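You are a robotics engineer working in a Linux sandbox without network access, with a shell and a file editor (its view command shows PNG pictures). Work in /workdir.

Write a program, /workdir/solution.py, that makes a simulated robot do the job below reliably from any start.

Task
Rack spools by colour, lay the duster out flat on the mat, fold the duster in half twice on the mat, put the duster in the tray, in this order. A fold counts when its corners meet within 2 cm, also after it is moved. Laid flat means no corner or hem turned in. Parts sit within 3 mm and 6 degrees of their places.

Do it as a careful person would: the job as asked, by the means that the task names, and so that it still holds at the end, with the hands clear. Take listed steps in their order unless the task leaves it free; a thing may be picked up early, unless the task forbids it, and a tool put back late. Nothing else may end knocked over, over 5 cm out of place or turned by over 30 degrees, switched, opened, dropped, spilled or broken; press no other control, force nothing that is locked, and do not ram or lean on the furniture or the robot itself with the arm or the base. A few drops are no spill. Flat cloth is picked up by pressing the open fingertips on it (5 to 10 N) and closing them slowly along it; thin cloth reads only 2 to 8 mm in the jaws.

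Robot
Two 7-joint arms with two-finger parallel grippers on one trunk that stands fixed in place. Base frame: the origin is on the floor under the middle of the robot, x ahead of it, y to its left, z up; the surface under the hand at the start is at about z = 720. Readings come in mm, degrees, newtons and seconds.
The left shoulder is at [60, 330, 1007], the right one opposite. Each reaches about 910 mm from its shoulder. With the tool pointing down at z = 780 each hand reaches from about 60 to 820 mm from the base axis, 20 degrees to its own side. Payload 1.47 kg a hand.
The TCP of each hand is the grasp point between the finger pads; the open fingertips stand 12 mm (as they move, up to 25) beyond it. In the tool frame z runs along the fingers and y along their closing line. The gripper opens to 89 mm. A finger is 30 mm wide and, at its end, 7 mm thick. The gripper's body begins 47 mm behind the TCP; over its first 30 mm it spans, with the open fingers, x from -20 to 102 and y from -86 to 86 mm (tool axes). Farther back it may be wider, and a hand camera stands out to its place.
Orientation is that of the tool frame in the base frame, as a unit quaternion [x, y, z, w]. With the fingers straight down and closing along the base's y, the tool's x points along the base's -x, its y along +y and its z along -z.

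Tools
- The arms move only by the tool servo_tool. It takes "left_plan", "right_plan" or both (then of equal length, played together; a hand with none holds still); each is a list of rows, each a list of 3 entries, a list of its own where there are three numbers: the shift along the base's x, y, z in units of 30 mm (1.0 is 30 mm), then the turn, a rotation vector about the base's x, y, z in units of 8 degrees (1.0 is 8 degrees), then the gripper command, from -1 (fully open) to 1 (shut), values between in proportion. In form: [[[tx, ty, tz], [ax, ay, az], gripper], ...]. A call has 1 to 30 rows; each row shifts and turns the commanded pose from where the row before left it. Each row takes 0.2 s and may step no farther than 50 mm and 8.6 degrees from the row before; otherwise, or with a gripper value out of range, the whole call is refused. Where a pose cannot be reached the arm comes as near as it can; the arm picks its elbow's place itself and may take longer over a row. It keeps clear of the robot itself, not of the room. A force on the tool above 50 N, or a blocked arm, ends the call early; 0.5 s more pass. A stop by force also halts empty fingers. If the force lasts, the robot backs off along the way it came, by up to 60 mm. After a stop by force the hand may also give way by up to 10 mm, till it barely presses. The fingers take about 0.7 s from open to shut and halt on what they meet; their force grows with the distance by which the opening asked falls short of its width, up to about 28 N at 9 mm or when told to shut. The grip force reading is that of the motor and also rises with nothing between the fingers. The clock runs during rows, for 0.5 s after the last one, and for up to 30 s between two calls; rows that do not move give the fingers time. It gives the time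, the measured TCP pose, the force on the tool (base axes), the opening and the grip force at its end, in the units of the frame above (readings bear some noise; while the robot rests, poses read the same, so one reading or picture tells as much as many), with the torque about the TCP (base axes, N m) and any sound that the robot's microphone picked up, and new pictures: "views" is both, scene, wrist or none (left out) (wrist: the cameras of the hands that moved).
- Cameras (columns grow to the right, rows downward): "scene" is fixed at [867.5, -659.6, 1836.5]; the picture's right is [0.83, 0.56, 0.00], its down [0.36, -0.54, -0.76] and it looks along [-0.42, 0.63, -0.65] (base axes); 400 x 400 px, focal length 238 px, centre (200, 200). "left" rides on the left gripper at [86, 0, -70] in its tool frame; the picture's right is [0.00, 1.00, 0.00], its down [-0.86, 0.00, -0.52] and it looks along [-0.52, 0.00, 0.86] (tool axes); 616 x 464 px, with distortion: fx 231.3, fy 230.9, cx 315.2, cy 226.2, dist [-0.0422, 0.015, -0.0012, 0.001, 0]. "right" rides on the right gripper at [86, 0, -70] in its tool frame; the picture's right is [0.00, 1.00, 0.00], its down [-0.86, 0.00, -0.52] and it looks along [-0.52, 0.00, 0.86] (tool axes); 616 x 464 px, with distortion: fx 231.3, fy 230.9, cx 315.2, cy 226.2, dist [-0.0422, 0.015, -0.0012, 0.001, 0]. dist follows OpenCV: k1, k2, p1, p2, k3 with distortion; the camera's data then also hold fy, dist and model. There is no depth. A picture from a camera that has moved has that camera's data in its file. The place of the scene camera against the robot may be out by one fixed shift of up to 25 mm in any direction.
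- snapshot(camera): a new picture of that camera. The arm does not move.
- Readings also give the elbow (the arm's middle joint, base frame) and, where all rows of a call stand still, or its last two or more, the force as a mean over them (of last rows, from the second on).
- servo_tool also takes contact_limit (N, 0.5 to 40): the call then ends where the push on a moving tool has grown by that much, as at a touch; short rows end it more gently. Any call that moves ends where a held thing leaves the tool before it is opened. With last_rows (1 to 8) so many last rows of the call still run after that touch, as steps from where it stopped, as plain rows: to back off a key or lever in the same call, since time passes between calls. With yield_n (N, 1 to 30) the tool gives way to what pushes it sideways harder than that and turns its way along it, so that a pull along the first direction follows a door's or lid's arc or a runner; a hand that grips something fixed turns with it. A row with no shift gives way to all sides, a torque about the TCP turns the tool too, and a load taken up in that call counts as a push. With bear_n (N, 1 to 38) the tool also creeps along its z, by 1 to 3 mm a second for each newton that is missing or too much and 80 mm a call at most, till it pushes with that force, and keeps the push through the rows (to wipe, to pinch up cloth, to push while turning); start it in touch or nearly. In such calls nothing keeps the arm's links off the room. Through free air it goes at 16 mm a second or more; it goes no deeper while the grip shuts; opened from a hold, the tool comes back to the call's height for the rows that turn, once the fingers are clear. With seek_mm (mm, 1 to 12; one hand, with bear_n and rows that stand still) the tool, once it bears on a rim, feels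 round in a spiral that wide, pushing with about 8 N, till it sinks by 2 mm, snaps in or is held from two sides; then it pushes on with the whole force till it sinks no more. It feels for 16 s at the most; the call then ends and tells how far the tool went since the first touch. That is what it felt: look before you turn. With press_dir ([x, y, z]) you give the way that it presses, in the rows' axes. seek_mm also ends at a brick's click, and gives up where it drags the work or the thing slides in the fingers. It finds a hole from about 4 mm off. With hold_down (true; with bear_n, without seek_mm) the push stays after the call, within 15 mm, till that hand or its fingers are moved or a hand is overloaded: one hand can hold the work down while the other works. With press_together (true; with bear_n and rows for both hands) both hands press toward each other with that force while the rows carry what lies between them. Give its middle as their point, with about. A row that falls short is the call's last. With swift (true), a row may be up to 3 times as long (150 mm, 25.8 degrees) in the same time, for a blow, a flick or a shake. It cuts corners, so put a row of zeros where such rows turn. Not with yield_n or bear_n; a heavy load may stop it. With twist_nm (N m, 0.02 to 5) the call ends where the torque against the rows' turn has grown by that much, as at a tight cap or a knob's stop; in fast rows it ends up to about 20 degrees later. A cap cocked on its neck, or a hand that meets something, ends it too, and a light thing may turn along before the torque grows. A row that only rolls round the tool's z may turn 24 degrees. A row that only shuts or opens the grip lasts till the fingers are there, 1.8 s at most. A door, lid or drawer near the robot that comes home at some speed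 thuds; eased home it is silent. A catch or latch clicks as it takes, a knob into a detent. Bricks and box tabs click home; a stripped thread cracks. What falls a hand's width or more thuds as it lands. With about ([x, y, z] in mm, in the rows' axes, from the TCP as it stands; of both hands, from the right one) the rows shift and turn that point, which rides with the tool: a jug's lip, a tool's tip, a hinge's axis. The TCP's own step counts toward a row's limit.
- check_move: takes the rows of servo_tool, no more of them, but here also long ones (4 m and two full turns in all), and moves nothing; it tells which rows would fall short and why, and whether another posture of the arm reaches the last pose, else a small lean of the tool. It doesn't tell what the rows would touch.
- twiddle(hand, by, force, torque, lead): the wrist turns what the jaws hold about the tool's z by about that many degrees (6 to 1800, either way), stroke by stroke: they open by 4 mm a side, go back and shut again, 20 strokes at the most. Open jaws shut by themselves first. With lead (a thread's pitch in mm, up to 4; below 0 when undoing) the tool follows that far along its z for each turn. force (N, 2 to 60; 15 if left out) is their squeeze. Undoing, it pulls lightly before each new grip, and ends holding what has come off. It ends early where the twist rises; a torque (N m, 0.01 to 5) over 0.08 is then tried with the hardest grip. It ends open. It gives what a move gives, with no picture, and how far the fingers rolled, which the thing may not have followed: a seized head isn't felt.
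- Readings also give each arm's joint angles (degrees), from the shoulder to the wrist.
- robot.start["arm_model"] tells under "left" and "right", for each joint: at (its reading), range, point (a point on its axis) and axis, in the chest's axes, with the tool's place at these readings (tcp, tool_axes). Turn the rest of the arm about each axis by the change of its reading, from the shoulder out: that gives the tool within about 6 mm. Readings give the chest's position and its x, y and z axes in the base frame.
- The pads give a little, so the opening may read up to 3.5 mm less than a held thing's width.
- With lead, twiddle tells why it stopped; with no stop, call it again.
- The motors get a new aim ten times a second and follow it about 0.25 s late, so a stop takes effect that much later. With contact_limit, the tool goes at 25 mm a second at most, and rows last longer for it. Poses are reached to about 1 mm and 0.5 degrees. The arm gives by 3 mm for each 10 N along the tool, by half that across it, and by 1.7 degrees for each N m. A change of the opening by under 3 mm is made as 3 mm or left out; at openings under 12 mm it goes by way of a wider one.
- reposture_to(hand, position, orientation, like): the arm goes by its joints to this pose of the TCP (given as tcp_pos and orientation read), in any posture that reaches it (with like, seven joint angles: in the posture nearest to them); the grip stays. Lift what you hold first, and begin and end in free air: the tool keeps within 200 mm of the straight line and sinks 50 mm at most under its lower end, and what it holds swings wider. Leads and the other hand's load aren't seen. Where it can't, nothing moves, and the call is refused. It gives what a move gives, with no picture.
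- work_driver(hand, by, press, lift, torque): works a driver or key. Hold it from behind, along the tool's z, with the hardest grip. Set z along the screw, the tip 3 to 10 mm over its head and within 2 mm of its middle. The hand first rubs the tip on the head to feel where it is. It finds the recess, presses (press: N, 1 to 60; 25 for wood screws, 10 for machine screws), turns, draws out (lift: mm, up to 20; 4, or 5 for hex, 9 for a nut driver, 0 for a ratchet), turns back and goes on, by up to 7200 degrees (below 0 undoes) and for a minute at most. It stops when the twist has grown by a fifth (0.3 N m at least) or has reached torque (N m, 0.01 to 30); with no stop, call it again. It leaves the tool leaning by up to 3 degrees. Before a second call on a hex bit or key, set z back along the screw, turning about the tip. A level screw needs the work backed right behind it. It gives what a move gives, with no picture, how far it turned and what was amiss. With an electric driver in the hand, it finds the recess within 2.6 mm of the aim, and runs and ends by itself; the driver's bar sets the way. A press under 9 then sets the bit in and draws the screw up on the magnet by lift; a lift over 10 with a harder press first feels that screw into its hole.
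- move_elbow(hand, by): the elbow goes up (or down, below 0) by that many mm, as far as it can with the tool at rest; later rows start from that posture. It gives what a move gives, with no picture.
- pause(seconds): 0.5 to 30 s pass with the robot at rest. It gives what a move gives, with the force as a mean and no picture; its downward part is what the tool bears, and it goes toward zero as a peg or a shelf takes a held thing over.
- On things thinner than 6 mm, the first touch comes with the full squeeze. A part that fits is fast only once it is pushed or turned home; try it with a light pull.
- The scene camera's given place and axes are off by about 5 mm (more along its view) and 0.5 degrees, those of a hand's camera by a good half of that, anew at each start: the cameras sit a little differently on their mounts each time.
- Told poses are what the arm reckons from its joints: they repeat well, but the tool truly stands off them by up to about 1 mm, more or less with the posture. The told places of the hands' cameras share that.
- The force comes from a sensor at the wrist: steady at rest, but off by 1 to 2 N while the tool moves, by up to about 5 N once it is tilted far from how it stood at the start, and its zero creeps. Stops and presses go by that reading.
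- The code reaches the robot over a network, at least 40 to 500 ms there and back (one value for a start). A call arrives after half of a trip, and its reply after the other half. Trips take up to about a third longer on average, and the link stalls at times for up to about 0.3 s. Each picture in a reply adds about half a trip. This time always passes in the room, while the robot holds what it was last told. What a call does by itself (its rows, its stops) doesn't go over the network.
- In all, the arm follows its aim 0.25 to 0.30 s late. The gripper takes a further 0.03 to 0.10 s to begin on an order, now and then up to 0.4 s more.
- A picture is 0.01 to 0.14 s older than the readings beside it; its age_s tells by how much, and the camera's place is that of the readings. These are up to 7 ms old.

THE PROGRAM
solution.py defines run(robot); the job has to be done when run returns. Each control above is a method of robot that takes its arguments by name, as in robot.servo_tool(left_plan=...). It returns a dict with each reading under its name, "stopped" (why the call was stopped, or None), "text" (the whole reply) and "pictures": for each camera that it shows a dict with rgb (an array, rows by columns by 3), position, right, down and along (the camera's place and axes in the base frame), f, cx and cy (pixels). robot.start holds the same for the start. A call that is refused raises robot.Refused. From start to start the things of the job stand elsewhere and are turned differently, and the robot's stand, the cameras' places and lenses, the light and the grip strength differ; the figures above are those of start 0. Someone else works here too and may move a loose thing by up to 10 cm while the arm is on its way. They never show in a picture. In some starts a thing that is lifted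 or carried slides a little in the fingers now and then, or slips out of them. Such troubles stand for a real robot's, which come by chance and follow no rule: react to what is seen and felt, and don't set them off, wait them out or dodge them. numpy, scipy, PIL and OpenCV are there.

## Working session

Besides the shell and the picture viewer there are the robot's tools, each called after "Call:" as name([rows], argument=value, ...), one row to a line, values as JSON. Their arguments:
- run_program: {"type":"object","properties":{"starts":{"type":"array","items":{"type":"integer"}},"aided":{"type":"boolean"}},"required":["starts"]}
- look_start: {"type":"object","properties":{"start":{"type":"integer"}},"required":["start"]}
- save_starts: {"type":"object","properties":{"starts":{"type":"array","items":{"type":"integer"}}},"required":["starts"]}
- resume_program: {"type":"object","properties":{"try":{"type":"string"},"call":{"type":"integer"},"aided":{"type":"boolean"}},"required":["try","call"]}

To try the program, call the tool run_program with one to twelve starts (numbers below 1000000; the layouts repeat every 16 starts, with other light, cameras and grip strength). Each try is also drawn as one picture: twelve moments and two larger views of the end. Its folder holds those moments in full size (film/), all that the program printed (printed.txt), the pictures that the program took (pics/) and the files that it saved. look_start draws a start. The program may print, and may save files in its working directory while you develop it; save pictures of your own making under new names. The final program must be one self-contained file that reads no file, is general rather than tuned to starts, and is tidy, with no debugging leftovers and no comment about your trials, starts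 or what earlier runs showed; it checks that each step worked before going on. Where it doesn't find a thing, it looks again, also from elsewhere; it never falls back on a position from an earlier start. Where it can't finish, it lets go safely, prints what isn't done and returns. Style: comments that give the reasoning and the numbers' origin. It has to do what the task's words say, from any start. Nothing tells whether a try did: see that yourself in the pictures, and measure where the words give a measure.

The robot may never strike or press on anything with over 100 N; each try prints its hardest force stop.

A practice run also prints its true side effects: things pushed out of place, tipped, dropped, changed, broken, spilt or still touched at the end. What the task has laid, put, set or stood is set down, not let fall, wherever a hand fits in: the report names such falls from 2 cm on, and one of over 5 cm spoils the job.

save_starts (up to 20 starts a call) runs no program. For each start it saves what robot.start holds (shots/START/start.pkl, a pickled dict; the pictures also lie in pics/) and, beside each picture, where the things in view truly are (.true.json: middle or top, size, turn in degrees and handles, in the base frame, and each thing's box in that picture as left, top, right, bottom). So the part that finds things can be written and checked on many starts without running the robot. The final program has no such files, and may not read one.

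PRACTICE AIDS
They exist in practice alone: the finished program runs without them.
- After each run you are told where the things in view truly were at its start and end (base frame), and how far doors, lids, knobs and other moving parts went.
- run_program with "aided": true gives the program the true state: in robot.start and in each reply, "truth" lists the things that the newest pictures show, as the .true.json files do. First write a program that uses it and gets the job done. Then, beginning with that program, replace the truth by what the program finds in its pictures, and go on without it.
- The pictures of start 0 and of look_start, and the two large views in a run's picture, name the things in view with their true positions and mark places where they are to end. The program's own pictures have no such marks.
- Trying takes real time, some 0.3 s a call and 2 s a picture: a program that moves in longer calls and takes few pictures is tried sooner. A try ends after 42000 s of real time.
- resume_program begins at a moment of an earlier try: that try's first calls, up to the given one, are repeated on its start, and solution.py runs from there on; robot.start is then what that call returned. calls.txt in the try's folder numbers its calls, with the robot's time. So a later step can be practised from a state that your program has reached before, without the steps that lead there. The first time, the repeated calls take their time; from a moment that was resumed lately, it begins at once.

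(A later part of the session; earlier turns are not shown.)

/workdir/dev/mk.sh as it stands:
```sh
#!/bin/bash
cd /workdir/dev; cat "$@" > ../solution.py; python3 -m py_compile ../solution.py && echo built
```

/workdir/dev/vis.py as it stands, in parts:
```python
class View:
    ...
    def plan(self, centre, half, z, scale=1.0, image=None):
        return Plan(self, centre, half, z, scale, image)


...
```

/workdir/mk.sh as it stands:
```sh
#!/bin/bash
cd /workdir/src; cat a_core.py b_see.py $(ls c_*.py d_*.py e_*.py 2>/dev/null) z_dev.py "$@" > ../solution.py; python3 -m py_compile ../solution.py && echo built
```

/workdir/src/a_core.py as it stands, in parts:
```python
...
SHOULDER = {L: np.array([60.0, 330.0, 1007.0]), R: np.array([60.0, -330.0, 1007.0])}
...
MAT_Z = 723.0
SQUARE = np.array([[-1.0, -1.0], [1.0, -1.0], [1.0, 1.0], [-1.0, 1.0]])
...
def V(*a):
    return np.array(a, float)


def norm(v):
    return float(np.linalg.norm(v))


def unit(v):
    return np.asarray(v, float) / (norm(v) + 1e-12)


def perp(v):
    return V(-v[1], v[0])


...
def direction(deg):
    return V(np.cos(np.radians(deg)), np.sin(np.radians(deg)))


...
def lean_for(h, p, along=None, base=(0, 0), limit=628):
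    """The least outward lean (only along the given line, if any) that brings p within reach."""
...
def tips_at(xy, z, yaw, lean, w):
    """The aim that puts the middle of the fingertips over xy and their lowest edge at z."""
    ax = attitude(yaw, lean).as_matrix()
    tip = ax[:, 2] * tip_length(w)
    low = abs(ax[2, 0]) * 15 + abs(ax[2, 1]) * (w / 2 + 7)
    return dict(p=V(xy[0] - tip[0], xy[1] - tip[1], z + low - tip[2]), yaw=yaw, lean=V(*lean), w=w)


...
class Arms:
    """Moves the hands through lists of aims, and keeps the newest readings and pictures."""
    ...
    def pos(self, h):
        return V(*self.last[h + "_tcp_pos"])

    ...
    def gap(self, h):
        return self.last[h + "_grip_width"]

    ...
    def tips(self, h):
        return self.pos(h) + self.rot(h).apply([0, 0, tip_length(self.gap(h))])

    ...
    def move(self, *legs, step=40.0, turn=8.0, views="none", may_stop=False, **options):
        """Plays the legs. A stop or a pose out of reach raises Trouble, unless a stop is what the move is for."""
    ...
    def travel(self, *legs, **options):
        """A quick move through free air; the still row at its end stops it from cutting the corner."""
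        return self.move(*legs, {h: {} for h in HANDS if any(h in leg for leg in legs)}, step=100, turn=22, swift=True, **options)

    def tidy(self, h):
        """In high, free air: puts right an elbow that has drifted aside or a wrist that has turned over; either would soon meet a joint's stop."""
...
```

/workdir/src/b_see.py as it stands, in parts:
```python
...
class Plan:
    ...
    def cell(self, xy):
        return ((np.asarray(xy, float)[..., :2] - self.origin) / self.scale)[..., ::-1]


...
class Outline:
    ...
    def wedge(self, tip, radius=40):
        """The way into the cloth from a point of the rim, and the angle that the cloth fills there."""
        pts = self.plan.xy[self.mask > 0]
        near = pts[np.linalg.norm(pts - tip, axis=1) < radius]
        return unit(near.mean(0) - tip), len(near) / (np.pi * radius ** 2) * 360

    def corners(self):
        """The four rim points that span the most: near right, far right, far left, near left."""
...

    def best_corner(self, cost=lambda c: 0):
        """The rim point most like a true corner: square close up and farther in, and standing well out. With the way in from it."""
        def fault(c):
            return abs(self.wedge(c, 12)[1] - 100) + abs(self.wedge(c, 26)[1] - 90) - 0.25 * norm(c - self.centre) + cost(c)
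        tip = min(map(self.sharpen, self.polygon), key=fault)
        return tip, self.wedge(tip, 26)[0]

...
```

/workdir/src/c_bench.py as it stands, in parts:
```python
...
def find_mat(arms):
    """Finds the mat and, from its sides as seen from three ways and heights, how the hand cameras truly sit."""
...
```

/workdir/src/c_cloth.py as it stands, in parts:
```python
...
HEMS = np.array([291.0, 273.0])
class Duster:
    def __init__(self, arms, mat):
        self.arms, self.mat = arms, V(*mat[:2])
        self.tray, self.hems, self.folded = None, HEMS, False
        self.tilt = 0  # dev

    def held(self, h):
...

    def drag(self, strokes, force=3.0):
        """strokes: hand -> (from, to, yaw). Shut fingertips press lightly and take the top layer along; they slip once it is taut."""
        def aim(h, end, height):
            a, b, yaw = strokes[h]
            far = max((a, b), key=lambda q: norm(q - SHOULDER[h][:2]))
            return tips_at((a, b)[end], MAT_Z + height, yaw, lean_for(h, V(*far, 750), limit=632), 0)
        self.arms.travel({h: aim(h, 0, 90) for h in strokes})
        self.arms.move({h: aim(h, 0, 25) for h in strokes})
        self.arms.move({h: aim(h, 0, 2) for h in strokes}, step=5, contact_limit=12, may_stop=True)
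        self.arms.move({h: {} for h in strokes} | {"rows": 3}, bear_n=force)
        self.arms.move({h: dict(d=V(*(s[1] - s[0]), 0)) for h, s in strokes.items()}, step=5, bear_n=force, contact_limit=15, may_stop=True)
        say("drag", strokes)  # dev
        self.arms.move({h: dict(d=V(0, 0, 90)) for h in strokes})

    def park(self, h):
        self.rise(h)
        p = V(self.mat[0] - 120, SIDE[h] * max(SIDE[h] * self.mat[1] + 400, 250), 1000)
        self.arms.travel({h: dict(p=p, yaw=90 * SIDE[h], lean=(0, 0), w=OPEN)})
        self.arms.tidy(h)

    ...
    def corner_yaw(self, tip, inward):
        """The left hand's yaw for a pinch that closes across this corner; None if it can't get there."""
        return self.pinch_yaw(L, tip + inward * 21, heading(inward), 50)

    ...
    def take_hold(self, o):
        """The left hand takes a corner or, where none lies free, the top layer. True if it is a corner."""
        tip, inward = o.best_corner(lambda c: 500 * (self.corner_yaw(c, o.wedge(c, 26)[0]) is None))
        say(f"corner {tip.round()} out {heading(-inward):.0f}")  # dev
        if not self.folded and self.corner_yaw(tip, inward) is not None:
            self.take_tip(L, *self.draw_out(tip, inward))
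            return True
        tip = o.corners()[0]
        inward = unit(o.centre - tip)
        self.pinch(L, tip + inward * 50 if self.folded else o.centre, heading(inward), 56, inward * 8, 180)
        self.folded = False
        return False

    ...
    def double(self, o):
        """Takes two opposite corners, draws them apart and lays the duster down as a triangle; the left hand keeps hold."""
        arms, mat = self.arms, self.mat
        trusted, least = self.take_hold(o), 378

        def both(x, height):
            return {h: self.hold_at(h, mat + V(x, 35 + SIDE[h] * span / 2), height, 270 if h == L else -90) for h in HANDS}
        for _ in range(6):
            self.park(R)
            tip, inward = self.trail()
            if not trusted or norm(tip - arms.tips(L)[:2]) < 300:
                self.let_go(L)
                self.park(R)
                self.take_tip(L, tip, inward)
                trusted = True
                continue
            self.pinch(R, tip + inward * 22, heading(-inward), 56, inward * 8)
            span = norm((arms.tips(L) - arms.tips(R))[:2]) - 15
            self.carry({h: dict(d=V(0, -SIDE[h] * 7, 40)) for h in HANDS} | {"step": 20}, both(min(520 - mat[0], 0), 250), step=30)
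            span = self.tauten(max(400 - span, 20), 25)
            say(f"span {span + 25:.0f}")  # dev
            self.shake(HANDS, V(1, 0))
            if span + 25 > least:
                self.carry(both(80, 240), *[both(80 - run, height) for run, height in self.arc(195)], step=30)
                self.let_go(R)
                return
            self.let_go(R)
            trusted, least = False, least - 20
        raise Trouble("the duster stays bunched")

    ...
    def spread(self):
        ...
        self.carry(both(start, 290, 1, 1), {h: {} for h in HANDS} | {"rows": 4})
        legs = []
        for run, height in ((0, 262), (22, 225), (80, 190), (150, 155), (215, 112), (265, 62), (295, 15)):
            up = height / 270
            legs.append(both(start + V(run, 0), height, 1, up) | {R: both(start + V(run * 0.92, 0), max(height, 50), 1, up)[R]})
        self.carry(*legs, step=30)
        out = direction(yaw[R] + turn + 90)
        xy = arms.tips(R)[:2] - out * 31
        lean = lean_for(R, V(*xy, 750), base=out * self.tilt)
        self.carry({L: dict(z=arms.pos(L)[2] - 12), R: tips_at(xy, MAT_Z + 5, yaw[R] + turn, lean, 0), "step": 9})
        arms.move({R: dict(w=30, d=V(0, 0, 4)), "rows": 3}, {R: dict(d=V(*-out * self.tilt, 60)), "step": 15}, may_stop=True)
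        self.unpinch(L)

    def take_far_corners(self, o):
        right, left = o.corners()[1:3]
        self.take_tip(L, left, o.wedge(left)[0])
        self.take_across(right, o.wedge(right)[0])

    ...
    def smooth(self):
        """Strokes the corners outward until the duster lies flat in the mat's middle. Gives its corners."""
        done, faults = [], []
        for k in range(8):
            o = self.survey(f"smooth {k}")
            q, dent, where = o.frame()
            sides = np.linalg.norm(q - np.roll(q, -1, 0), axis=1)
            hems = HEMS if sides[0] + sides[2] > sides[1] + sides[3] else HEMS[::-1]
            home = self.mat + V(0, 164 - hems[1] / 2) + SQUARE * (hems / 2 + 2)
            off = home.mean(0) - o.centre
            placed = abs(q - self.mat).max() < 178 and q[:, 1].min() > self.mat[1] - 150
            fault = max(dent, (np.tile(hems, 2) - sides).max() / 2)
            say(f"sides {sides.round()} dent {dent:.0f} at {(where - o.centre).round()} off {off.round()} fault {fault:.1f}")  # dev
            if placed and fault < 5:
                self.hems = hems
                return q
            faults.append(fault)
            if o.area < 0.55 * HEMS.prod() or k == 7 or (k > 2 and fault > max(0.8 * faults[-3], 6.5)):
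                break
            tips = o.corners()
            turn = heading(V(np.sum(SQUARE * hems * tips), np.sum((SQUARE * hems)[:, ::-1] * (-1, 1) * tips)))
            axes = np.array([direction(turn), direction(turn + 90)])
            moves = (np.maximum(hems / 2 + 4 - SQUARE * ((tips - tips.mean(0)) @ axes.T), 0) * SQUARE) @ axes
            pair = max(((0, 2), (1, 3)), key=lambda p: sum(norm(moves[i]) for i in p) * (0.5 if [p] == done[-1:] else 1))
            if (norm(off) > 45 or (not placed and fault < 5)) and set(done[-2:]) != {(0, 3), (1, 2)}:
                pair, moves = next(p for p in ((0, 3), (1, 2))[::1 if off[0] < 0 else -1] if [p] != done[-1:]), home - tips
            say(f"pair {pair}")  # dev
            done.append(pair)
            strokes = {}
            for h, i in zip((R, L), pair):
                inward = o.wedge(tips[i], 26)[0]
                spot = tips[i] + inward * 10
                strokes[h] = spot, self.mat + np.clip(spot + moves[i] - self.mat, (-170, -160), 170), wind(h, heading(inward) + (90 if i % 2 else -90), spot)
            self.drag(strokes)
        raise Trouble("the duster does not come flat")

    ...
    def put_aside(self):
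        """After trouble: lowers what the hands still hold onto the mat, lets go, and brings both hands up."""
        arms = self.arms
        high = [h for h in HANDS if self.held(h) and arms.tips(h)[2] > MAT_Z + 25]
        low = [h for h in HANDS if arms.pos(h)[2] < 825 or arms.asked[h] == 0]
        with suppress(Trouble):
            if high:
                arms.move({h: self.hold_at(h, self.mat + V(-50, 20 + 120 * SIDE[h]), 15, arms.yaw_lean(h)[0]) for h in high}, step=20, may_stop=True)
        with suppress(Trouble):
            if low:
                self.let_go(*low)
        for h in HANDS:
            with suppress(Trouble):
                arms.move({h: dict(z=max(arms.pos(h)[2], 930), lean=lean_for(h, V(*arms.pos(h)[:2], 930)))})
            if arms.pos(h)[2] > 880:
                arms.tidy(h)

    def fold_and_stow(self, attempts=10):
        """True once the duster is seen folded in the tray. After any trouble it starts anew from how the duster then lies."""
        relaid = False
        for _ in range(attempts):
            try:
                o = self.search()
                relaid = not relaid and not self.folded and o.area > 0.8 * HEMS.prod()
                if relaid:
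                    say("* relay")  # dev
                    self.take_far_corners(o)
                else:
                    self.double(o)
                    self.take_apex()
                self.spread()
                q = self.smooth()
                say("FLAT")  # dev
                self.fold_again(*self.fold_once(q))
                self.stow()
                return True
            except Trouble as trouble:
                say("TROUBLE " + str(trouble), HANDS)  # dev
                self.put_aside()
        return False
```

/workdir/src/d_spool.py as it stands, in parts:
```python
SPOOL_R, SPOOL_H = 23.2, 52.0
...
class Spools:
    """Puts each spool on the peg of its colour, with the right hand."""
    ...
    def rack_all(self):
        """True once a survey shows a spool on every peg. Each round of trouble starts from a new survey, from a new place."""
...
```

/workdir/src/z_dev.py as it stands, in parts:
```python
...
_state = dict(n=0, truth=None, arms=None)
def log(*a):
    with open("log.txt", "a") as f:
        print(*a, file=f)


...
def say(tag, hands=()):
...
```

```bash
cd /workdir && python3 - <<'P'
s=open('src/b_see.py').read()
s=s.replace('''    def best_corner(self''','''    def tips(self):
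        """The same four corners of a nearly open duster, also where one only peeps out from a pleat: the sharp bends near the diagonals."""
        disc = cv2.getStructuringElement(cv2.MORPH_ELLIPSE, (33, 33)).astype(np.float32)
        col, row = self.plan.cell(self.rim).round().astype(int).T
        angle = cv2.filter2D(self.mask.astype(np.float32), -1, disc * 360 / disc.sum())[row, col]
        box = cv2.boxPoints(cv2.minAreaRect(self.rim.astype(np.float32)))
        rim, ways = self.rim - box.mean(0), [unit(max(box - box.mean(0), key=lambda c: c @ way)) for way in SQUARE]
        return np.array([self.rim[np.argmin(angle + 2 * abs(rim @ perp(u)) - rim @ u)] for u in ways])

    def best_corner(self''')
open('src/b_see.py','w').write(s)
s=open('src/c_cloth.py').read()
s=s.replace("        self.tilt = 0  # dev\n","").replace("out * self.tilt","out * 20")
s=s.replace("self.tray, self.hems, self.folded = None, HEMS, False","self.tray, self.hems = None, HEMS\n        self.folded, self.bias = False, True")
a=s.index("    def drag("); b=s.index("    def park")
s=s[:a]+'''    def drag(self, strokes, press=None):
        """strokes: hand -> (from, to, yaw). Shut fingertips press lightly and take the top layer along; they slip once it is taut.
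        press: hand -> a shift after which they press once more."""
        arms = self.arms

        def aim(h, height):
            a, b, yaw = strokes[h]
            lean = lean_for(h, V(*max((a, b), key=lambda q: norm(q - SHOULDER[h][:2])), 750), limit=632)
            edge = direction(yaw) * np.clip(2 * lean @ direction(yaw), -13, 13)
            return tips_at(a + edge, MAT_Z + height, yaw, lean, 0)
        still = {h: {} for h in strokes}
        arms.travel({h: aim(h, 90) for h in strokes})
        arms.move({h: aim(h, 25) for h in strokes})
        arms.move({h: aim(h, 2) for h in strokes}, step=5, contact_limit=12, may_stop=True)
        arms.move(still | {"rows": 3}, bear_n=3)
        arms.move({h: dict(d=V(*(s[1] - s[0]), 0)) for h, s in strokes.items()}, step=5, bear_n=3, contact_limit=15, may_stop=True)
        say("drag", strokes)  # dev
        if press:
            arms.move({h: dict(d=V(0, 0, 5)) for h in press}, still, {h: dict(d=V(*d, 0)) for h, d in press.items()}, still,
                      {h: dict(d=V(0, 0, -4)) for h in press}, step=5, may_stop=True)
            arms.move(still | {"rows": 4}, bear_n=7)
        arms.move({h: dict(d=V(0, 0, 90)) for h in strokes})

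'''+s[b:]
s=s.replace('''        tip, inward = o.best_corner(lambda c: 500 * (self.corner_yaw(c, o.wedge(c, 26)[0]) is None))
''','''        def cost(c):
            wrong = o.area > 0.6 * HEMS.prod() and ((c - o.centre).prod() > 0) != self.bias
            return 100 * wrong + 500 * (self.corner_yaw(c, o.wedge(c, 26)[0]) is None)
        tip, inward = o.best_corner(cost)
''')
s=s.replace('''            if span + 25 > least:
''','''            if span + 25 > least:
                self.bias = span + 25 > 383
''')
s=s.replace("relaid = not relaid and not self.folded and","relaid = not relaid and self.bias and not self.folded and")
s=s.replace('''        right, left = o.corners()[1:3]
''','''        right, left = o.tips()[1:3]
''')
s=s.replace("for k in range(8):\n            o = self.survey","for k in range(10):\n            o = self.survey").replace("k == 7 or","k == 9 or")
s=s.replace("            tips = o.corners()\n","            tips = o.tips()\n")
s=s.replace("            strokes = {}\n","            strokes, press = {}, {}\n")
s=s.replace("            self.drag(strokes)\n","                press[h] = -inward * 12\n            self.drag(strokes, press)\n")
open('src/c_cloth.py','w').write(s)
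P
sed -n '/def smooth/,/def sweep_off/p' src/c_cloth.py; cat src/d_spool.py
```

```text
    def smooth(self):
        """Strokes the corners outward until the duster lies flat in the mat's middle. Gives its corners."""
        done, faults = [], []
        for k in range(10):
            o = self.survey(f"smooth {k}")
            q, dent, where = o.frame()
            sides = np.linalg.norm(q - np.roll(q, -1, 0), axis=1)
            hems = HEMS if sides[0] + sides[2] > sides[1] + sides[3] else HEMS[::-1]
            home = self.mat + V(0, 164 - hems[1] / 2) + SQUARE * (hems / 2 + 2)
            off = home.mean(0) - o.centre
            placed = abs(q - self.mat).max() < 178 and q[:, 1].min() > self.mat[1] - 150
            fault = max(dent, (np.tile(hems, 2) - sides).max() / 2)
            say(f"sides {sides.round()} dent {dent:.0f} at {(where - o.centre).round()} off {off.round()} fault {fault:.1f}")  # dev
            if placed and fault < 5:
                self.hems = hems
                return q
            faults.append(fault)
            if o.area < 0.55 * HEMS.prod() or k == 9 or (k > 2 and fault > max(0.8 * faults[-3], 6.5)):
                break
            tips = o.tips()
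            turn = heading(V(np.sum(SQUARE * hems * tips), np.sum((SQUARE * hems)[:, ::-1] * (-1, 1) * tips)))
            axes = np.array([direction(turn), direction(turn + 90)])
            moves = (np.maximum(hems / 2 + 4 - SQUARE * ((tips - tips.mean(0)) @ axes.T), 0) * SQUARE) @ axes
            pair = max(((0, 2), (1, 3)), key=lambda p: sum(norm(moves[i]) for i in p) * (0.5 if [p] == done[-1:] else 1))
            if (norm(off) > 45 or (not placed and fault < 5)) and set(done[-2:]) != {(0, 3), (1, 2)}:
                pair, moves = next(p for p in ((0, 3), (1, 2))[::1 if off[0] < 0 else -1] if [p] != done[-1:]), home - tips
            say(f"pair {pair}")  # dev
            done.append(pair)
            strokes, press = {}, {}
            for h, i in zip((R, L), pair):
                inward = o.wedge(tips[i], 26)[0]
                spot = tips[i] + inward * 10
                strokes[h] = spot, self.mat + np.clip(spot + moves[i] - self.mat, (-170, -160), 170), wind(h, heading(inward) + (90 if i % 2 else -90), spot)
                press[h] = -inward * 12
            self.drag(strokes, press)
        raise Trouble("the duster does not come flat")

    def sweep_off(self, h, way):


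SPOOL_R, SPOOL_H = 23.2, 52.0
DISC_R, DISC_Z, PEG_Z = 27.0, 738.5, 778.0
GRIP_DEPTH = 15.0


def ring(centre, radius, n=48):
    return np.asarray(centre, float) + level(np.multiply.outer(np.atleast_1d(radius), direction(np.arange(n) * 360 / n).T), 0)


def rim_pixels(view, centre, radius, span):
    """Pixels of the sharpest colour step on 48 spokes about a level circle."""
    r = radius + np.arange(-span - 1, span + 1.01, 0.25)
    rgb, clear = view.sample(ring(centre, r))
    step = cv2.blur(np.linalg.norm(rgb[8:].astype(float) - rgb[:-8], axis=2), (1, 5))
    weight = np.maximum(step - 0.6 * step.max(0), 0) * (abs(r[4:-4, None] - r[4:-4][step.argmax(0)]) < 2.5) + 1e-9
    at = r[4:-4] @ weight / weight.sum(0)
    return view.pixels(centre + (ring((0, 0, 0), 1)[0] * at[:, None])[clear.all(0) & (step.max(0) > 8)])


def fit_circle(view, centre, radius, span=5.0):
    """A level circle near the guess: its centre, its radius and the share of its rim that was seen."""
    q, share = V(*centre[:2], radius), 0.0
    for reach in (span, 2.5):
        px = rim_pixels(view, V(*q[:2], centre[2]), q[2], reach)
        if len(px) < 16:
            return centre, radius, 0.0
        xy = view.on_plane(px, centre[2])[:, :2]
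        fit = least_squares(lambda c: np.linalg.norm(xy - c[:2], axis=1) - c[2], q, loss="cauchy", f_scale=0.5)
        q, share = fit.x, np.sum(abs(fit.fun) < 1.0) / 48
    return V(*q[:2], centre[2]), q[2], share


def peaks(score, least, apart):
    top = (score >= cv2.dilate(score, np.ones((apart, apart)))) & (score > least)
    return sorted(np.argwhere(top)[:, ::-1], key=lambda c: -score[c[1], c[0]])


def colour_at(view, pts):
    rgb, clear = view.sample(np.reshape(pts, (1, -1, 3)))
    return np.median(rgb[clear], axis=0) if clear.sum() >= 6 else None


def find_flanges(view, centre, half, z):
    """Spool tops near level z: an even, pale ring round a dark bore. Gives each one's centre and radius as drawn on that level."""
    plan = Plan(centre, half, z, 1.5)
    rgb, clear = plan.draw(view)
    pale = rgb.min(2).astype(np.float32) + 1
    r = np.hypot(*np.mgrid[-12:13, -12:13]) * plan.scale
    face, bore = (((r > a) & (r < b)) / np.sum((r > a) & (r < b)) for a, b in ((9, 18), (-1, 3.5)))
    mean = cv2.filter2D(pale, -1, face)
    spread = np.sqrt(np.maximum(cv2.filter2D(pale * pale, -1, face) - mean * mean, 0))
    score = (mean - cv2.filter2D(pale, -1, bore) - 2 * spread) / (mean + 20) * clear * (cv2.filter2D(rgb.max(2).astype(np.float32), -1, face) < 1.35 * mean)
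    found = []
    for cell in peaks(score, 0.3, 15)[:12]:
        c, radius, share = fit_circle(view, V(*plan.mm(cell), z), SPOOL_R)
        if share > 0.5 and abs(radius - SPOOL_R) < 5 and norm(c[:2] - plan.mm(cell)) < 4:
            found.append((c, radius))
    return found


def find_discs(view, centre, half):
    """The rack's free pegs: round patches with wood about them. Gives each one's centre and colour."""
    plan = Plan(centre, half, DISC_Z, 2.0)
    rgb, clear = plan.draw(view)
    soft = cv2.GaussianBlur(rgb.astype(np.float32), (0, 0), 0.7)
    score = 0
    for u in direction(np.arange(0, 360, 15)).T:
        inner, outer = (np.roll(soft, np.round(u * r / plan.scale).astype(int), (0, 1)) for r in (DISC_R - 4, DISC_R + 3))
        score = score + np.minimum(np.linalg.norm(inner - outer, axis=2) / 35, 1) / 24
    found = []
    for cell in peaks(cv2.GaussianBlur(score * clear, (0, 0), 1.0), 0.6, 15)[:20]:
        c, radius, share = fit_circle(view, V(*plan.mm(cell), DISC_Z), DISC_R, 4)
        if share > 0.55 and abs(radius - DISC_R) < 1.5:
            wood, colour = colour_at(view, ring(c, DISC_R + 3)), colour_at(view, ring(c, (14, 21)))
            if wood is not None and blueness(wood) < blueness(np.median(rgb[clear], axis=0)) - 0.04:
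                found.append((c, colour))
    return found


def thread_colour(view, top, others):
    """The colour of the thread on the side that faces the camera, where no flange hides it; None if too little shows."""
    facing = heading(view.eye[:2] - top[:2])
    pts = np.array([[*(top[:2] + 19 * direction(facing + a)), top[2] - d] for a in range(-40, 41, 10) for d in range(10, 45, 3)])
    seen = np.ones(len(pts), bool)
    for c, depths in [(top, (0,))] + [(c, (0, 15, 30)) for c in others if c is not top]:
        for z in c[2] - V(*depths):
            cross = pts + (view.eye - pts) * ((z - pts[:, 2]) / (view.eye[2] - pts[:, 2]))[:, None]
            seen &= (np.linalg.norm(cross[:, :2] - c[:2], axis=1) > SPOOL_R + 3) | (pts[:, 2] > z)
    return colour_at(view, pts[seen]) if seen.sum() >= 18 else None


def find_lying(view, centre, half, z, step):
    """Spools on their side with the axis at level z: even thread between two pale rims. Gives score, centre and heading, best first."""
    soft = cv2.GaussianBlur(view.rgb, (0, 0), 0.7).astype(np.float32)
    layers = np.dstack([soft, cv2.dilate(soft.min(2), np.ones((2, 2)))])
    # Rows of three points over the top: the middle of each flange's rim, then the thread, which lies 2.5 mm deeper.
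    model = np.array([[a, *(r * direction(up))] for a, r in ((-24.5, 22.5), (24.5, 22.5), (-17, 20), (-6, 20), (6, 20), (17, 20)) for up in (55, 90, 125)])
    plan = Plan(centre, half, z + 20, step)
    rgb, clear = plan.draw(view)
    wide = Plan(centre, 200, z, 10).draw(view)
    odd = clear & (np.linalg.norm(rgb - np.median(wide[0][wide[1]], axis=0), axis=2) > 20)
    if not odd.any():
        return []
    score, axis = np.zeros(odd.shape, np.float32), np.zeros(odd.shape)
    for turn in np.arange(0, 180, 4 * step):
        pts = level(plan.xy[odd][:30000], z)[:, None] + Rot.from_euler("z", turn, degrees=True).apply(model)
        got = cv2.remap(layers, view.pixels(pts).astype(np.float32), None, cv2.INTER_LINEAR)
        rim, thread = got[:, :6, 3].reshape(-1, 2, 3).mean(2).min(1), got[:, 6:, :3]
        new = np.zeros_like(score)
        new.flat[np.flatnonzero(odd)[:30000]] = (rim - thread.min(2).mean(1) - 2 * thread.std(1).mean(1)) / (rim + 60)
        score, axis = np.maximum(score, new), np.where(new > score, turn, axis)
    found = []
    for c, r in peaks(score, 0.08, int(30 / step)):
        good = (np.linalg.norm(plan.xy - plan.xy[r, c], axis=2) < 14) & (score > 0.8 * score[r, c])
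        found.append((score[r, c], V(*plan.xy[good].mean(0), z), heading(direction(2 * axis[good]).sum(1)) / 2))
    return found


def tone(rgb, white):
    """A colour as hue (a unit vector that shrinks to nothing for greys) and lightness, judged against a white of the same picture."""
    r, g, b = (np.asarray(rgb, float) + 12) / (np.asarray(white, float) + 12)
    hue = V(r - (g + b) / 2, 0.87 * (g - b)) / (r + g + b)
    return V(*(hue / max(norm(hue), 0.15)), (r + g + b) / 3)


def merge(items, within):
    """Groups (place, value) pairs that lie together: their mean place and the mean of the values that are known."""
    groups = []
    for place, value in items:
        near = [g for g in groups if norm(g[0][0] - place) < within]
        (near[0] if near else groups.append([]) or groups[-1]).append((place, value))
    known = [[v for _, v in g if v is not None] for g in groups]
    return [(np.mean([p for p, _ in g], axis=0), np.mean(k, axis=0) if k else None) for g, k in zip(groups, known)]


def even_row(marks):
    """The evenly spaced straight row that most of these points lie on: its places from the near end on, or [] if there is none."""
    marks, best = np.reshape(marks, (-1, 3)), []
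    for a, b in combinations(marks, 2):
        if 2 * DISC_R < norm(b - a) < 3 * DISC_R:
            start, step = a, (b - a) * np.sign(b[0] - a[0])
            for within in (14, 5, 4):
                k = np.round((marks - start) @ step / (step @ step))
                on = np.linalg.norm(marks - start - np.outer(k, step), axis=1) < within
                if len(set(k[on])) > 1:
                    step, start = np.polyfit(k[on], marks[on], 1)
            if len(set(k[on])) > max(len(best) - 1, 2) and np.ptp(k[on]) < len(set(k[on])) + 2:
                best = list(start + np.outer(np.arange(k[on].min(), k[on].max() + 1), step))
    return best


class Spools:
    """Puts each spool on the peg of its colour, with the right hand."""

    def __init__(self, arms, mat):
        self.arms, self.mat = arms, V(*mat[:2])
        self.field = self.mat + V(55, -240), (275, 420)
        self.loose, self.racked, self.pegs, self.views, self.maybe = [], [], [], [], []
        self.home = None

    def survey(self, shift=(0, 0)):
        """Looks from both sides of the field, so that every spool shows its thread at least once."""
        self.views = [look_from(self.arms, {R: (*(self.mat + V(dx, dy) + shift), 1050, yaw)})[0] for dx, dy, yaw in ((-50, -280, -90), (40, -380, -270))]
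        discs = [find_discs(view, *self.field) for view in self.views]
        # A top at the rack's height is 18 mm nearer and so looks 1.3 mm wider than one over the table.
        tops = [[view.on_plane(view.pixels(c), (DISC_Z if radius > SPOOL_R + 0.85 else self.floor(c, False)) + SPOOL_H)[0]
                 for c, radius in find_flanges(view, *self.field, TABLE_Z + SPOOL_H)] for view in self.views]
        row = even_row([c for seen in discs for c, _ in seen] + [c - V(0, 0, SPOOL_H) for c in sum(tops, []) if c[2] > DISC_Z + SPOOL_H - 5])
        if len(row) == len(self.pegs):
            self.pegs = [(c, colour) for c, (_, colour) in zip(row, self.pegs)]
        elif len(row) > len(self.pegs) and not self.racked:
            self.pegs = [(c, None) for c in row]
        elif row:
            step = row[1] - row[0]
            self.pegs = [(row[0] + step * np.round((c - row[0]) @ step / (step @ step)), colour) for c, colour in self.pegs]
        spools, paints = [], []
        for view, seen, here in zip(self.views, discs, tops):
            seen = [(d, colour) for d, colour in seen if self.on_peg(d + V(0, 0, SPOOL_H))]
            # The white disc with its peg looks like a spool's top too.
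            here = [c for c in here if self.on_peg(c) or all(norm(view.pixels(c) - view.pixels(d)) > 8 for d, _ in seen)]
            if here:
                white = np.median([colour_at(view, ring(c, (10, 16))) for c in here], axis=0)
                paints += [(c, tone(colour, white)) for c, colour in seen]
                spools += [(c, None if (colour := thread_colour(view, c, here)) is None else tone(colour, white)) for c in here]
        self.pegs = [(c, merge([(c, colour)] + paints, 12)[0][1] if colour is None else colour) for c, colour in self.pegs]
        spools = merge(spools, 12)
        self.racked = [c for c, _ in spools if self.on_peg(c)]
        self.loose = [s for s in spools if not self.on_peg(s[0])]
        say(f"survey loose {len(self.loose)} racked {len(self.racked)} pegs {len(self.pegs)} row {len(row)}")  # dev

    def floor(self, p, rack=True):
        """The height of what a spool would rest on at this place."""
        if rack and any(norm(c[:2] - p[:2]) < 38 for c, _ in self.pegs):
            return DISC_Z
        return MAT_Z if max(abs(p[:2] - self.mat)) < 180 else TABLE_Z

    def on_peg(self, top):
        return any(norm(top - c - V(0, 0, SPOOL_H)) < 7 for c, _ in self.pegs)

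    def free_pegs(self):
        return [p for p in self.pegs if not any(norm((c - p[0])[:2]) < 12 for c in self.racked)]

    def pairs(self):
        """Spools and pegs matched by colour. Thread is about 0.6 as light as the paint of its peg."""
        spools, pegs = ([t for t in things if t[1] is not None] for things in (self.loose, self.free_pegs()))
        cost = np.array([[norm(s[1] / [1, 1, 0.6] - p[1]) for p in pegs] for s in spools]).reshape(len(spools), len(pegs))
        return [(spools[i][0], pegs[j][0]) for i, j in zip(*linear_sum_assignment(cost)) if cost[i, j] < 0.6]

    def room(self, p, yaw, pitch, w=62):
        """How far the open hand stays from the other things when its TCP is at p; below 0 if it touches one or can't get there."""
        lean = direction(yaw) * pitch
        wrist = p + attitude(yaw, lean).apply([0, 0, -150])
        camera = p + attitude(yaw, lean).apply([115, 0, -60])
        if yaw_room(R, yaw, p) < 15 or stretch_of(R, p, lean) > 632 or max(wrist[0] + 45, camera[0]) > self.mat[0] + 345:
            return -99.0
        fingers = [[x, (w / 2 + out) * s, z] for x in (-15, 0, 15) for s in (1, -1) for out, z in ((0, 22), (8, 22), (15, 0), (26, -25))]
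        hand = p + attitude(yaw, lean).apply(fingers + [[x, y, -47] for x in (-20, 40, 102) for y in (-40, 0, 40)])
        things = [(c, SPOOL_R) for c in self.racked + [c for c, _ in self.loose] if norm((c - p)[:2]) > 20]
        things += [(c, 34) for c, _ in self.pegs] + [(V(*c[:2], PEG_Z), 4) for c, _ in self.pegs]
        return min([15.0] + [np.where(hand[:, 2] < c[2] + 3, np.linalg.norm(hand[:, :2] - c[:2], axis=1), 99).min() - r for c, r in things])

    def grasp(self, top, peg):
        """Room, yaw and pitch for taking a standing spool. The pitch stays as the hand turns, so it must suit the peg too."""
        pitches = [a for a in (0, -8, -16, -24, -32) if stretch_of(R, V(*peg[:2], 780), V(-a, 0)) < 630]
        options = [(self.room(top - V(0, 0, GRIP_DEPTH), yaw, pitch), yaw, pitch) for pitch in pitches for yaw in np.arange(-360, 30, 15.0)]
        return max(options, key=lambda o: o[0] + o[2] / 4 - abs(o[1] + 180) / 60, default=(-99.0, 0, 0))

    def ease(self, top, peg):
        """Spools with room for the fingers and a free way to their peg go first, and among them those near the rack."""
        way = np.linspace(top[:2], peg[:2] - V(0, 72), 12)
        blocking = sum(np.linalg.norm(way - c[:2], axis=1).min() < 66 for c, _ in self.loose if c is not top)
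        return min(self.grasp(top, peg)[0], 6) - 3 * blocking - 0.005 * abs(top[1] - peg[1])

    def holding(self):
        return self.arms.asked[R] == 0 and 38 < self.arms.gap(R) < 56

    def seize(self, p, yaw, pitch):
        """Comes straight down from above, feeling for anything in the way, and shuts."""
        arms = self.arms
        self.home = p, yaw, pitch
        arms.move({R: dict(p=V(*p[:2], max(p[2] + 50, 815)))})
        arms.move({R: dict(p=p)}, step=5, contact_limit=4)
        arms.move({R: dict(w=0)}, may_stop=True)
        if not self.holding():
            raise Trouble("the fingers did not close on the spool")
        self.loose = [s for s in self.loose if norm((s[0] - p)[:2]) > 20]

    def carry(self, stops, yaw, lean):
        """Carries a spool 10 mm over the table, so that it stays standing if it slips, and higher only over things in the way."""
        path = [self.arms.pos(R)[:2]]
        for stop in stops:
            path += list(np.linspace(path[-1], stop[:2], 2 + int(norm(stop[:2] - path[-1]) / 20))[1:])
        # (top, how near the spool or the fingers come to touch it, room to leave). A spool can slide by 39 mm and still be held.
        things = [(c, 50, 41) for c in self.racked + [c for c, _ in self.loose]] + [(c, 66, 10) for c in self.racked + [c for c, _ in self.loose]]
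        things += [(c, 62, 10) for c, _ in self.pegs] + [(V(*c[:2], PEG_Z), 40, 41) for c, _ in self.pegs]
        # While a spool is not accounted for it may lie anywhere.
        low = MAT_Z + 8 + 50 * (len(self.loose) + 1 < len(self.free_pegs()))
        foot = [max([low] + [c[2] + room for c, near, room in things if norm(c[:2] - xy) < near]) for xy in path]
        legs = [{R: dict(p=V(*xy, max(foot[max(i - 1, 0):i + 2]) + SPOOL_H - GRIP_DEPTH))} for i, xy in enumerate(path)]
        self.arms.move(legs[0], {R: dict(yaw=yaw, lean=lean)}, *legs[1:], {R: {}}, step=40, turn=16, swift=True)
        if not self.holding():
            raise Trouble("a spool slipped out")

    def take(self, top, peg):
        """Looks once more from just above the spool, since it may have been moved, and takes it. Gives the hand's pitch."""
        for _ in range(3):
            room, yaw, pitch = self.grasp(top, peg)
            if room < -8:
                raise Trouble("the hand can't get at a spool")
            self.arms.travel({R: dict(p=V(*top[:2], top[2] + 64), yaw=yaw, lean=direction(yaw) * pitch, w=62)}, {R: {}, "rows": 2}, views="wrist")
            seen = [c for c, radius in find_flanges(self.arms.view(R), top, 18, top[2]) if abs(radius - SPOOL_R) < 1.5]
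            if not seen:
                break
            top, moved = seen[0], norm(seen[0] - top)
            say(f"take room {room:.0f} moved {moved:.1f} {top.round(1)}", [R])  # dev
            if moved < 8:
                self.seize(top - V(0, 0, GRIP_DEPTH), yaw, pitch)
                return pitch
        raise Trouble("a spool has gone from its place")

    def sight(self, peg):
        """The peg's place from 200 mm above it, unless a spool stands on its disc."""
        if any(norm((c - peg)[:2]) < DISC_R + SPOOL_R for c, _ in self.loose):
            return peg
        view, = look_from(self.arms, {R: (peg[0] - 70, peg[1], 870, -180)})
        disc, _, share = fit_circle(view, peg, DISC_R)
        say(f"disc {(disc - peg).round(1)} share {share:.2f}")  # dev
        if share < 0.5 or norm(disc - peg) > 5:
            raise Trouble("a peg is not where it was")
        return disc

    def put(self, disc, pitch):
        """Comes to the peg from beside the rack, with the fingers closing across it, and lowers the spool until it stands."""
        arms = self.arms
        self.carry([disc + V(0, 72 * np.sign(arms.pos(R)[1] - disc[1]), 0), disc], -180, V(-pitch, 0))
        seat = disc + V(0, 0, SPOOL_H - GRIP_DEPTH)
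        for second in (False, True):
            if second:
                arms.move({R: {}, "rows": 3}, bear_n=8, seek_mm=5, press_dir=[0, 0, -1], may_stop=True)
            arms.move({R: dict(z=seat[2] - 8)}, step=5, contact_limit=6, may_stop=True)
            high = arms.pos(R)[2] - seat[2]
            say(f"down {(arms.pos(R) - seat).round(1)}")  # dev
            # On the peg's top it stops 40 mm high, and is then worth a search for the bore; higher, it has slid and is better taken anew.
            if not self.holding() or not -6 < high < 45:
                break
            if high < 36:
                self.release()
                self.racked.append(disc + V(0, 0, SPOOL_H))
                return
        raise Trouble("a spool does not go on its peg")

    def set_down(self, p, yaw, pitch, tip_to=None):
        """Carries the spool to this pose, and lowers it until it rests."""
        self.carry([p], yaw, direction(yaw) * pitch)
        if tip_to is not None:
            self.arms.move({R: dict(z=self.arms.pos(R)[2] + 6)}, {R: dict(lean=direction(yaw) * tip_to)}, {R: {}})
        self.arms.move({R: dict(z=p[2] - 8)}, step=5, contact_limit=4, may_stop=True)
        self.release()

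    def release(self):
        arms = self.arms
        arms.move({R: dict(w=min(max(arms.gap(R) + 16, 60), 70))}, may_stop=True)
        arms.move({R: dict(z=max(arms.pos(R)[2], 845))}, step=25, may_stop=True)

    def fallen(self):
        """A spool that lies on its side: whatever looks like one in the survey is checked from straight above."""
        standing = [c - V(0, 0, d) for c in self.racked + [c for c, _ in self.loose] for d in (0, 26, 52)]
        maybe = [(score, c) for view in self.views for score, c, _ in find_lying(view, *self.field, TABLE_Z + 22.5, 3.0)
                 if all(norm(view.pixels(c) - view.pixels(s)) > 12 for s in standing)]
        log("maybe", [(round(float(s), 2), c[:2].round().tolist()) for s, c in maybe])  # dev
        self.maybe = [c for c, score in sorted(merge([(c, score) for score, c in maybe], 25), key=lambda m: -m[1])[:5]]
        for c in self.maybe:
            for _ in range(2):
                yaw = azimuth(R, c) - 180
                view, = look_from(self.arms, {R: (*(c[:2] + 70 * direction(yaw)), 890, yaw)})
                found = find_lying(view, c, 30, self.floor(c) + 22.5, 1.0)
                log("close", c.round(), [(round(float(s), 2), p.round(1).tolist(), round(a)) for s, p, a in found[:2]])  # dev
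                if not found or found[0][0] < 0.15:
                    break
                if norm((found[0][1] - c)[:2]) < 12:
                    return found[0][1:]
                c = found[0][1]
        return None

    def stand_up(self, centre, axis):
        """Takes a lying spool and stands it on a free place, or just lays it there if only a grip by its ends finds room.

        With the camera side down the hand may lean 20 degrees before it meets the table, with it up 68; the two make a quarter turn.
        """
        p = centre + V(0, 0, 10)
        options = [(self.room(p, yaw, pitch, w) - cost, yaw, pitch, w, along) for along, pitch, w, cost in ((0, 20, 62, 0), (0, 0, 62, 9), (90, 0, 70, 9))
                   for yaw in wind(R, axis + along + V(0, 180), p)]
        _, yaw, pitch, w, along = max(options)
        say(f"stand {[round(o[0]) for o in options]}")  # dev
        if self.room(p, yaw, pitch, w) < -8:
            raise Trouble("the hand can't get at a fallen spool")
        self.arms.travel({R: dict(p=V(*p[:2], 850), yaw=yaw, lean=direction(yaw) * pitch, w=w)})
        self.seize(p, yaw, pitch)
        # Places on the spool's own side of the rack; the one with the most room for the spool and the wrist behind it is taken.
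        side = np.sign(p[1] - self.pegs[0][0][1])
        spots = [V(x, self.pegs[0][0][1] + side * dy, TABLE_Z + 28) for x in (500, 600) for dy in (150, 250)]
        others = [c for c in self.maybe + [c for c, _ in self.loose] if norm((c - p)[:2]) > 30]
        spot = max(spots, key=lambda s: min([120] + [norm(c[:2] - s[:2] + V(back, 0)) for c in others for back in (0, 80, 160)]))
        self.set_down(spot, along - 180, pitch, -68 if pitch else None)

    def rack_all(self):
        """True once a survey shows a spool on every peg. Each round of trouble starts from a new survey, from a new place."""
        fruitless = 0
        for attempt in range(16):
            try:
                self.survey(direction(137 * attempt) * 45 * (attempt > 1))
                pairs = self.pairs()
                if self.pegs and not self.free_pegs() and not self.loose:
                    return True
                # A fallen spool goes first, as it could lie in the way of the others.
                if len(self.loose) < len(self.free_pegs()) and (lying := self.fallen()):
                    self.stand_up(*lying)
                    continue
                if not pairs and (fruitless := fruitless + 1) > 3:
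                    break
                while pairs:
                    top, peg = pairs.pop(max(range(len(pairs)), key=lambda i: self.ease(*pairs[i])))
                    disc = self.sight(peg)
                    self.put(disc, self.take(top, disc))
            except Trouble as trouble:
                say("trouble " + str(trouble), [R])  # dev
                self.clear_hand()
        return False

    def clear_hand(self):
        """After trouble: a spool that is still held goes back to where it came from."""
        try:
            if self.holding():
                self.set_down(*self.home)
        except Trouble:
            pass
        self.release()
```

```bash
cd /workdir && cat > src/r9.py <<'P'


def run(robot):
    arms = Arms(robot)
    _state["arms"] = arms  # dev
    left = ["rack the spools by colour", "lay the duster flat, fold it twice and put it in the tray"]
    try:
        mat = find_mat(arms)
        duster, spools = Duster(arms, mat), Spools(arms, mat)
        duster.park(L)
        if spools.rack_all():
            say("SPOOLS True")  # dev
            left.pop(0)
            arms.rack = [spools.pegs[i][0] + V(0, 0, SPOOL_H) for i in (0, -1)]
            log("rack", [c.round(1).tolist() for c in arms.rack])  # dev
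            if duster.fold_and_stow(6):
                say("DUSTER True")  # dev
                left.pop(0)
    except (Trouble, robot.Refused) as trouble:
        print("Stopped:", trouble)
    arms.withdraw()
    print("Not done: " + "; ".join(left) if left else "Done.")
P
python3 - <<'P'
s=open('/workdir/src/a_core.py').read()
s+='''
    def withdraw(self):
        """Opens both hands and lifts them clear, as far as they get."""
        for h in HANDS:
            with suppress(Trouble):
                self.move({h: dict(w=max(self.gap(h), 40))}, {h: dict(z=max(self.pos(h)[2], 930), lean=lean_for(h, V(*self.pos(h)[:2], 930)))})
            if self.pos(h)[2] > 880:
                self.tidy(h)
'''
open('/workdir/src/a_core.py','w').write(s)
s=open('/workdir/src/c_cloth.py').read()
a=s.index("        for h in HANDS:\n            with suppress(Trouble):\n                arms.move({h: dict(z=max(arms.pos(h)[2], 930)"); b=s.index("    def fold_and_stow")
s=s[:a]+"        arms.withdraw()\n\n"+s[b:]
open('/workdir/src/c_cloth.py','w').write(s)
P
./mk.sh r9.py && cp src/c_cloth.py dev/c_cloth_090.py
```

```text
built
```

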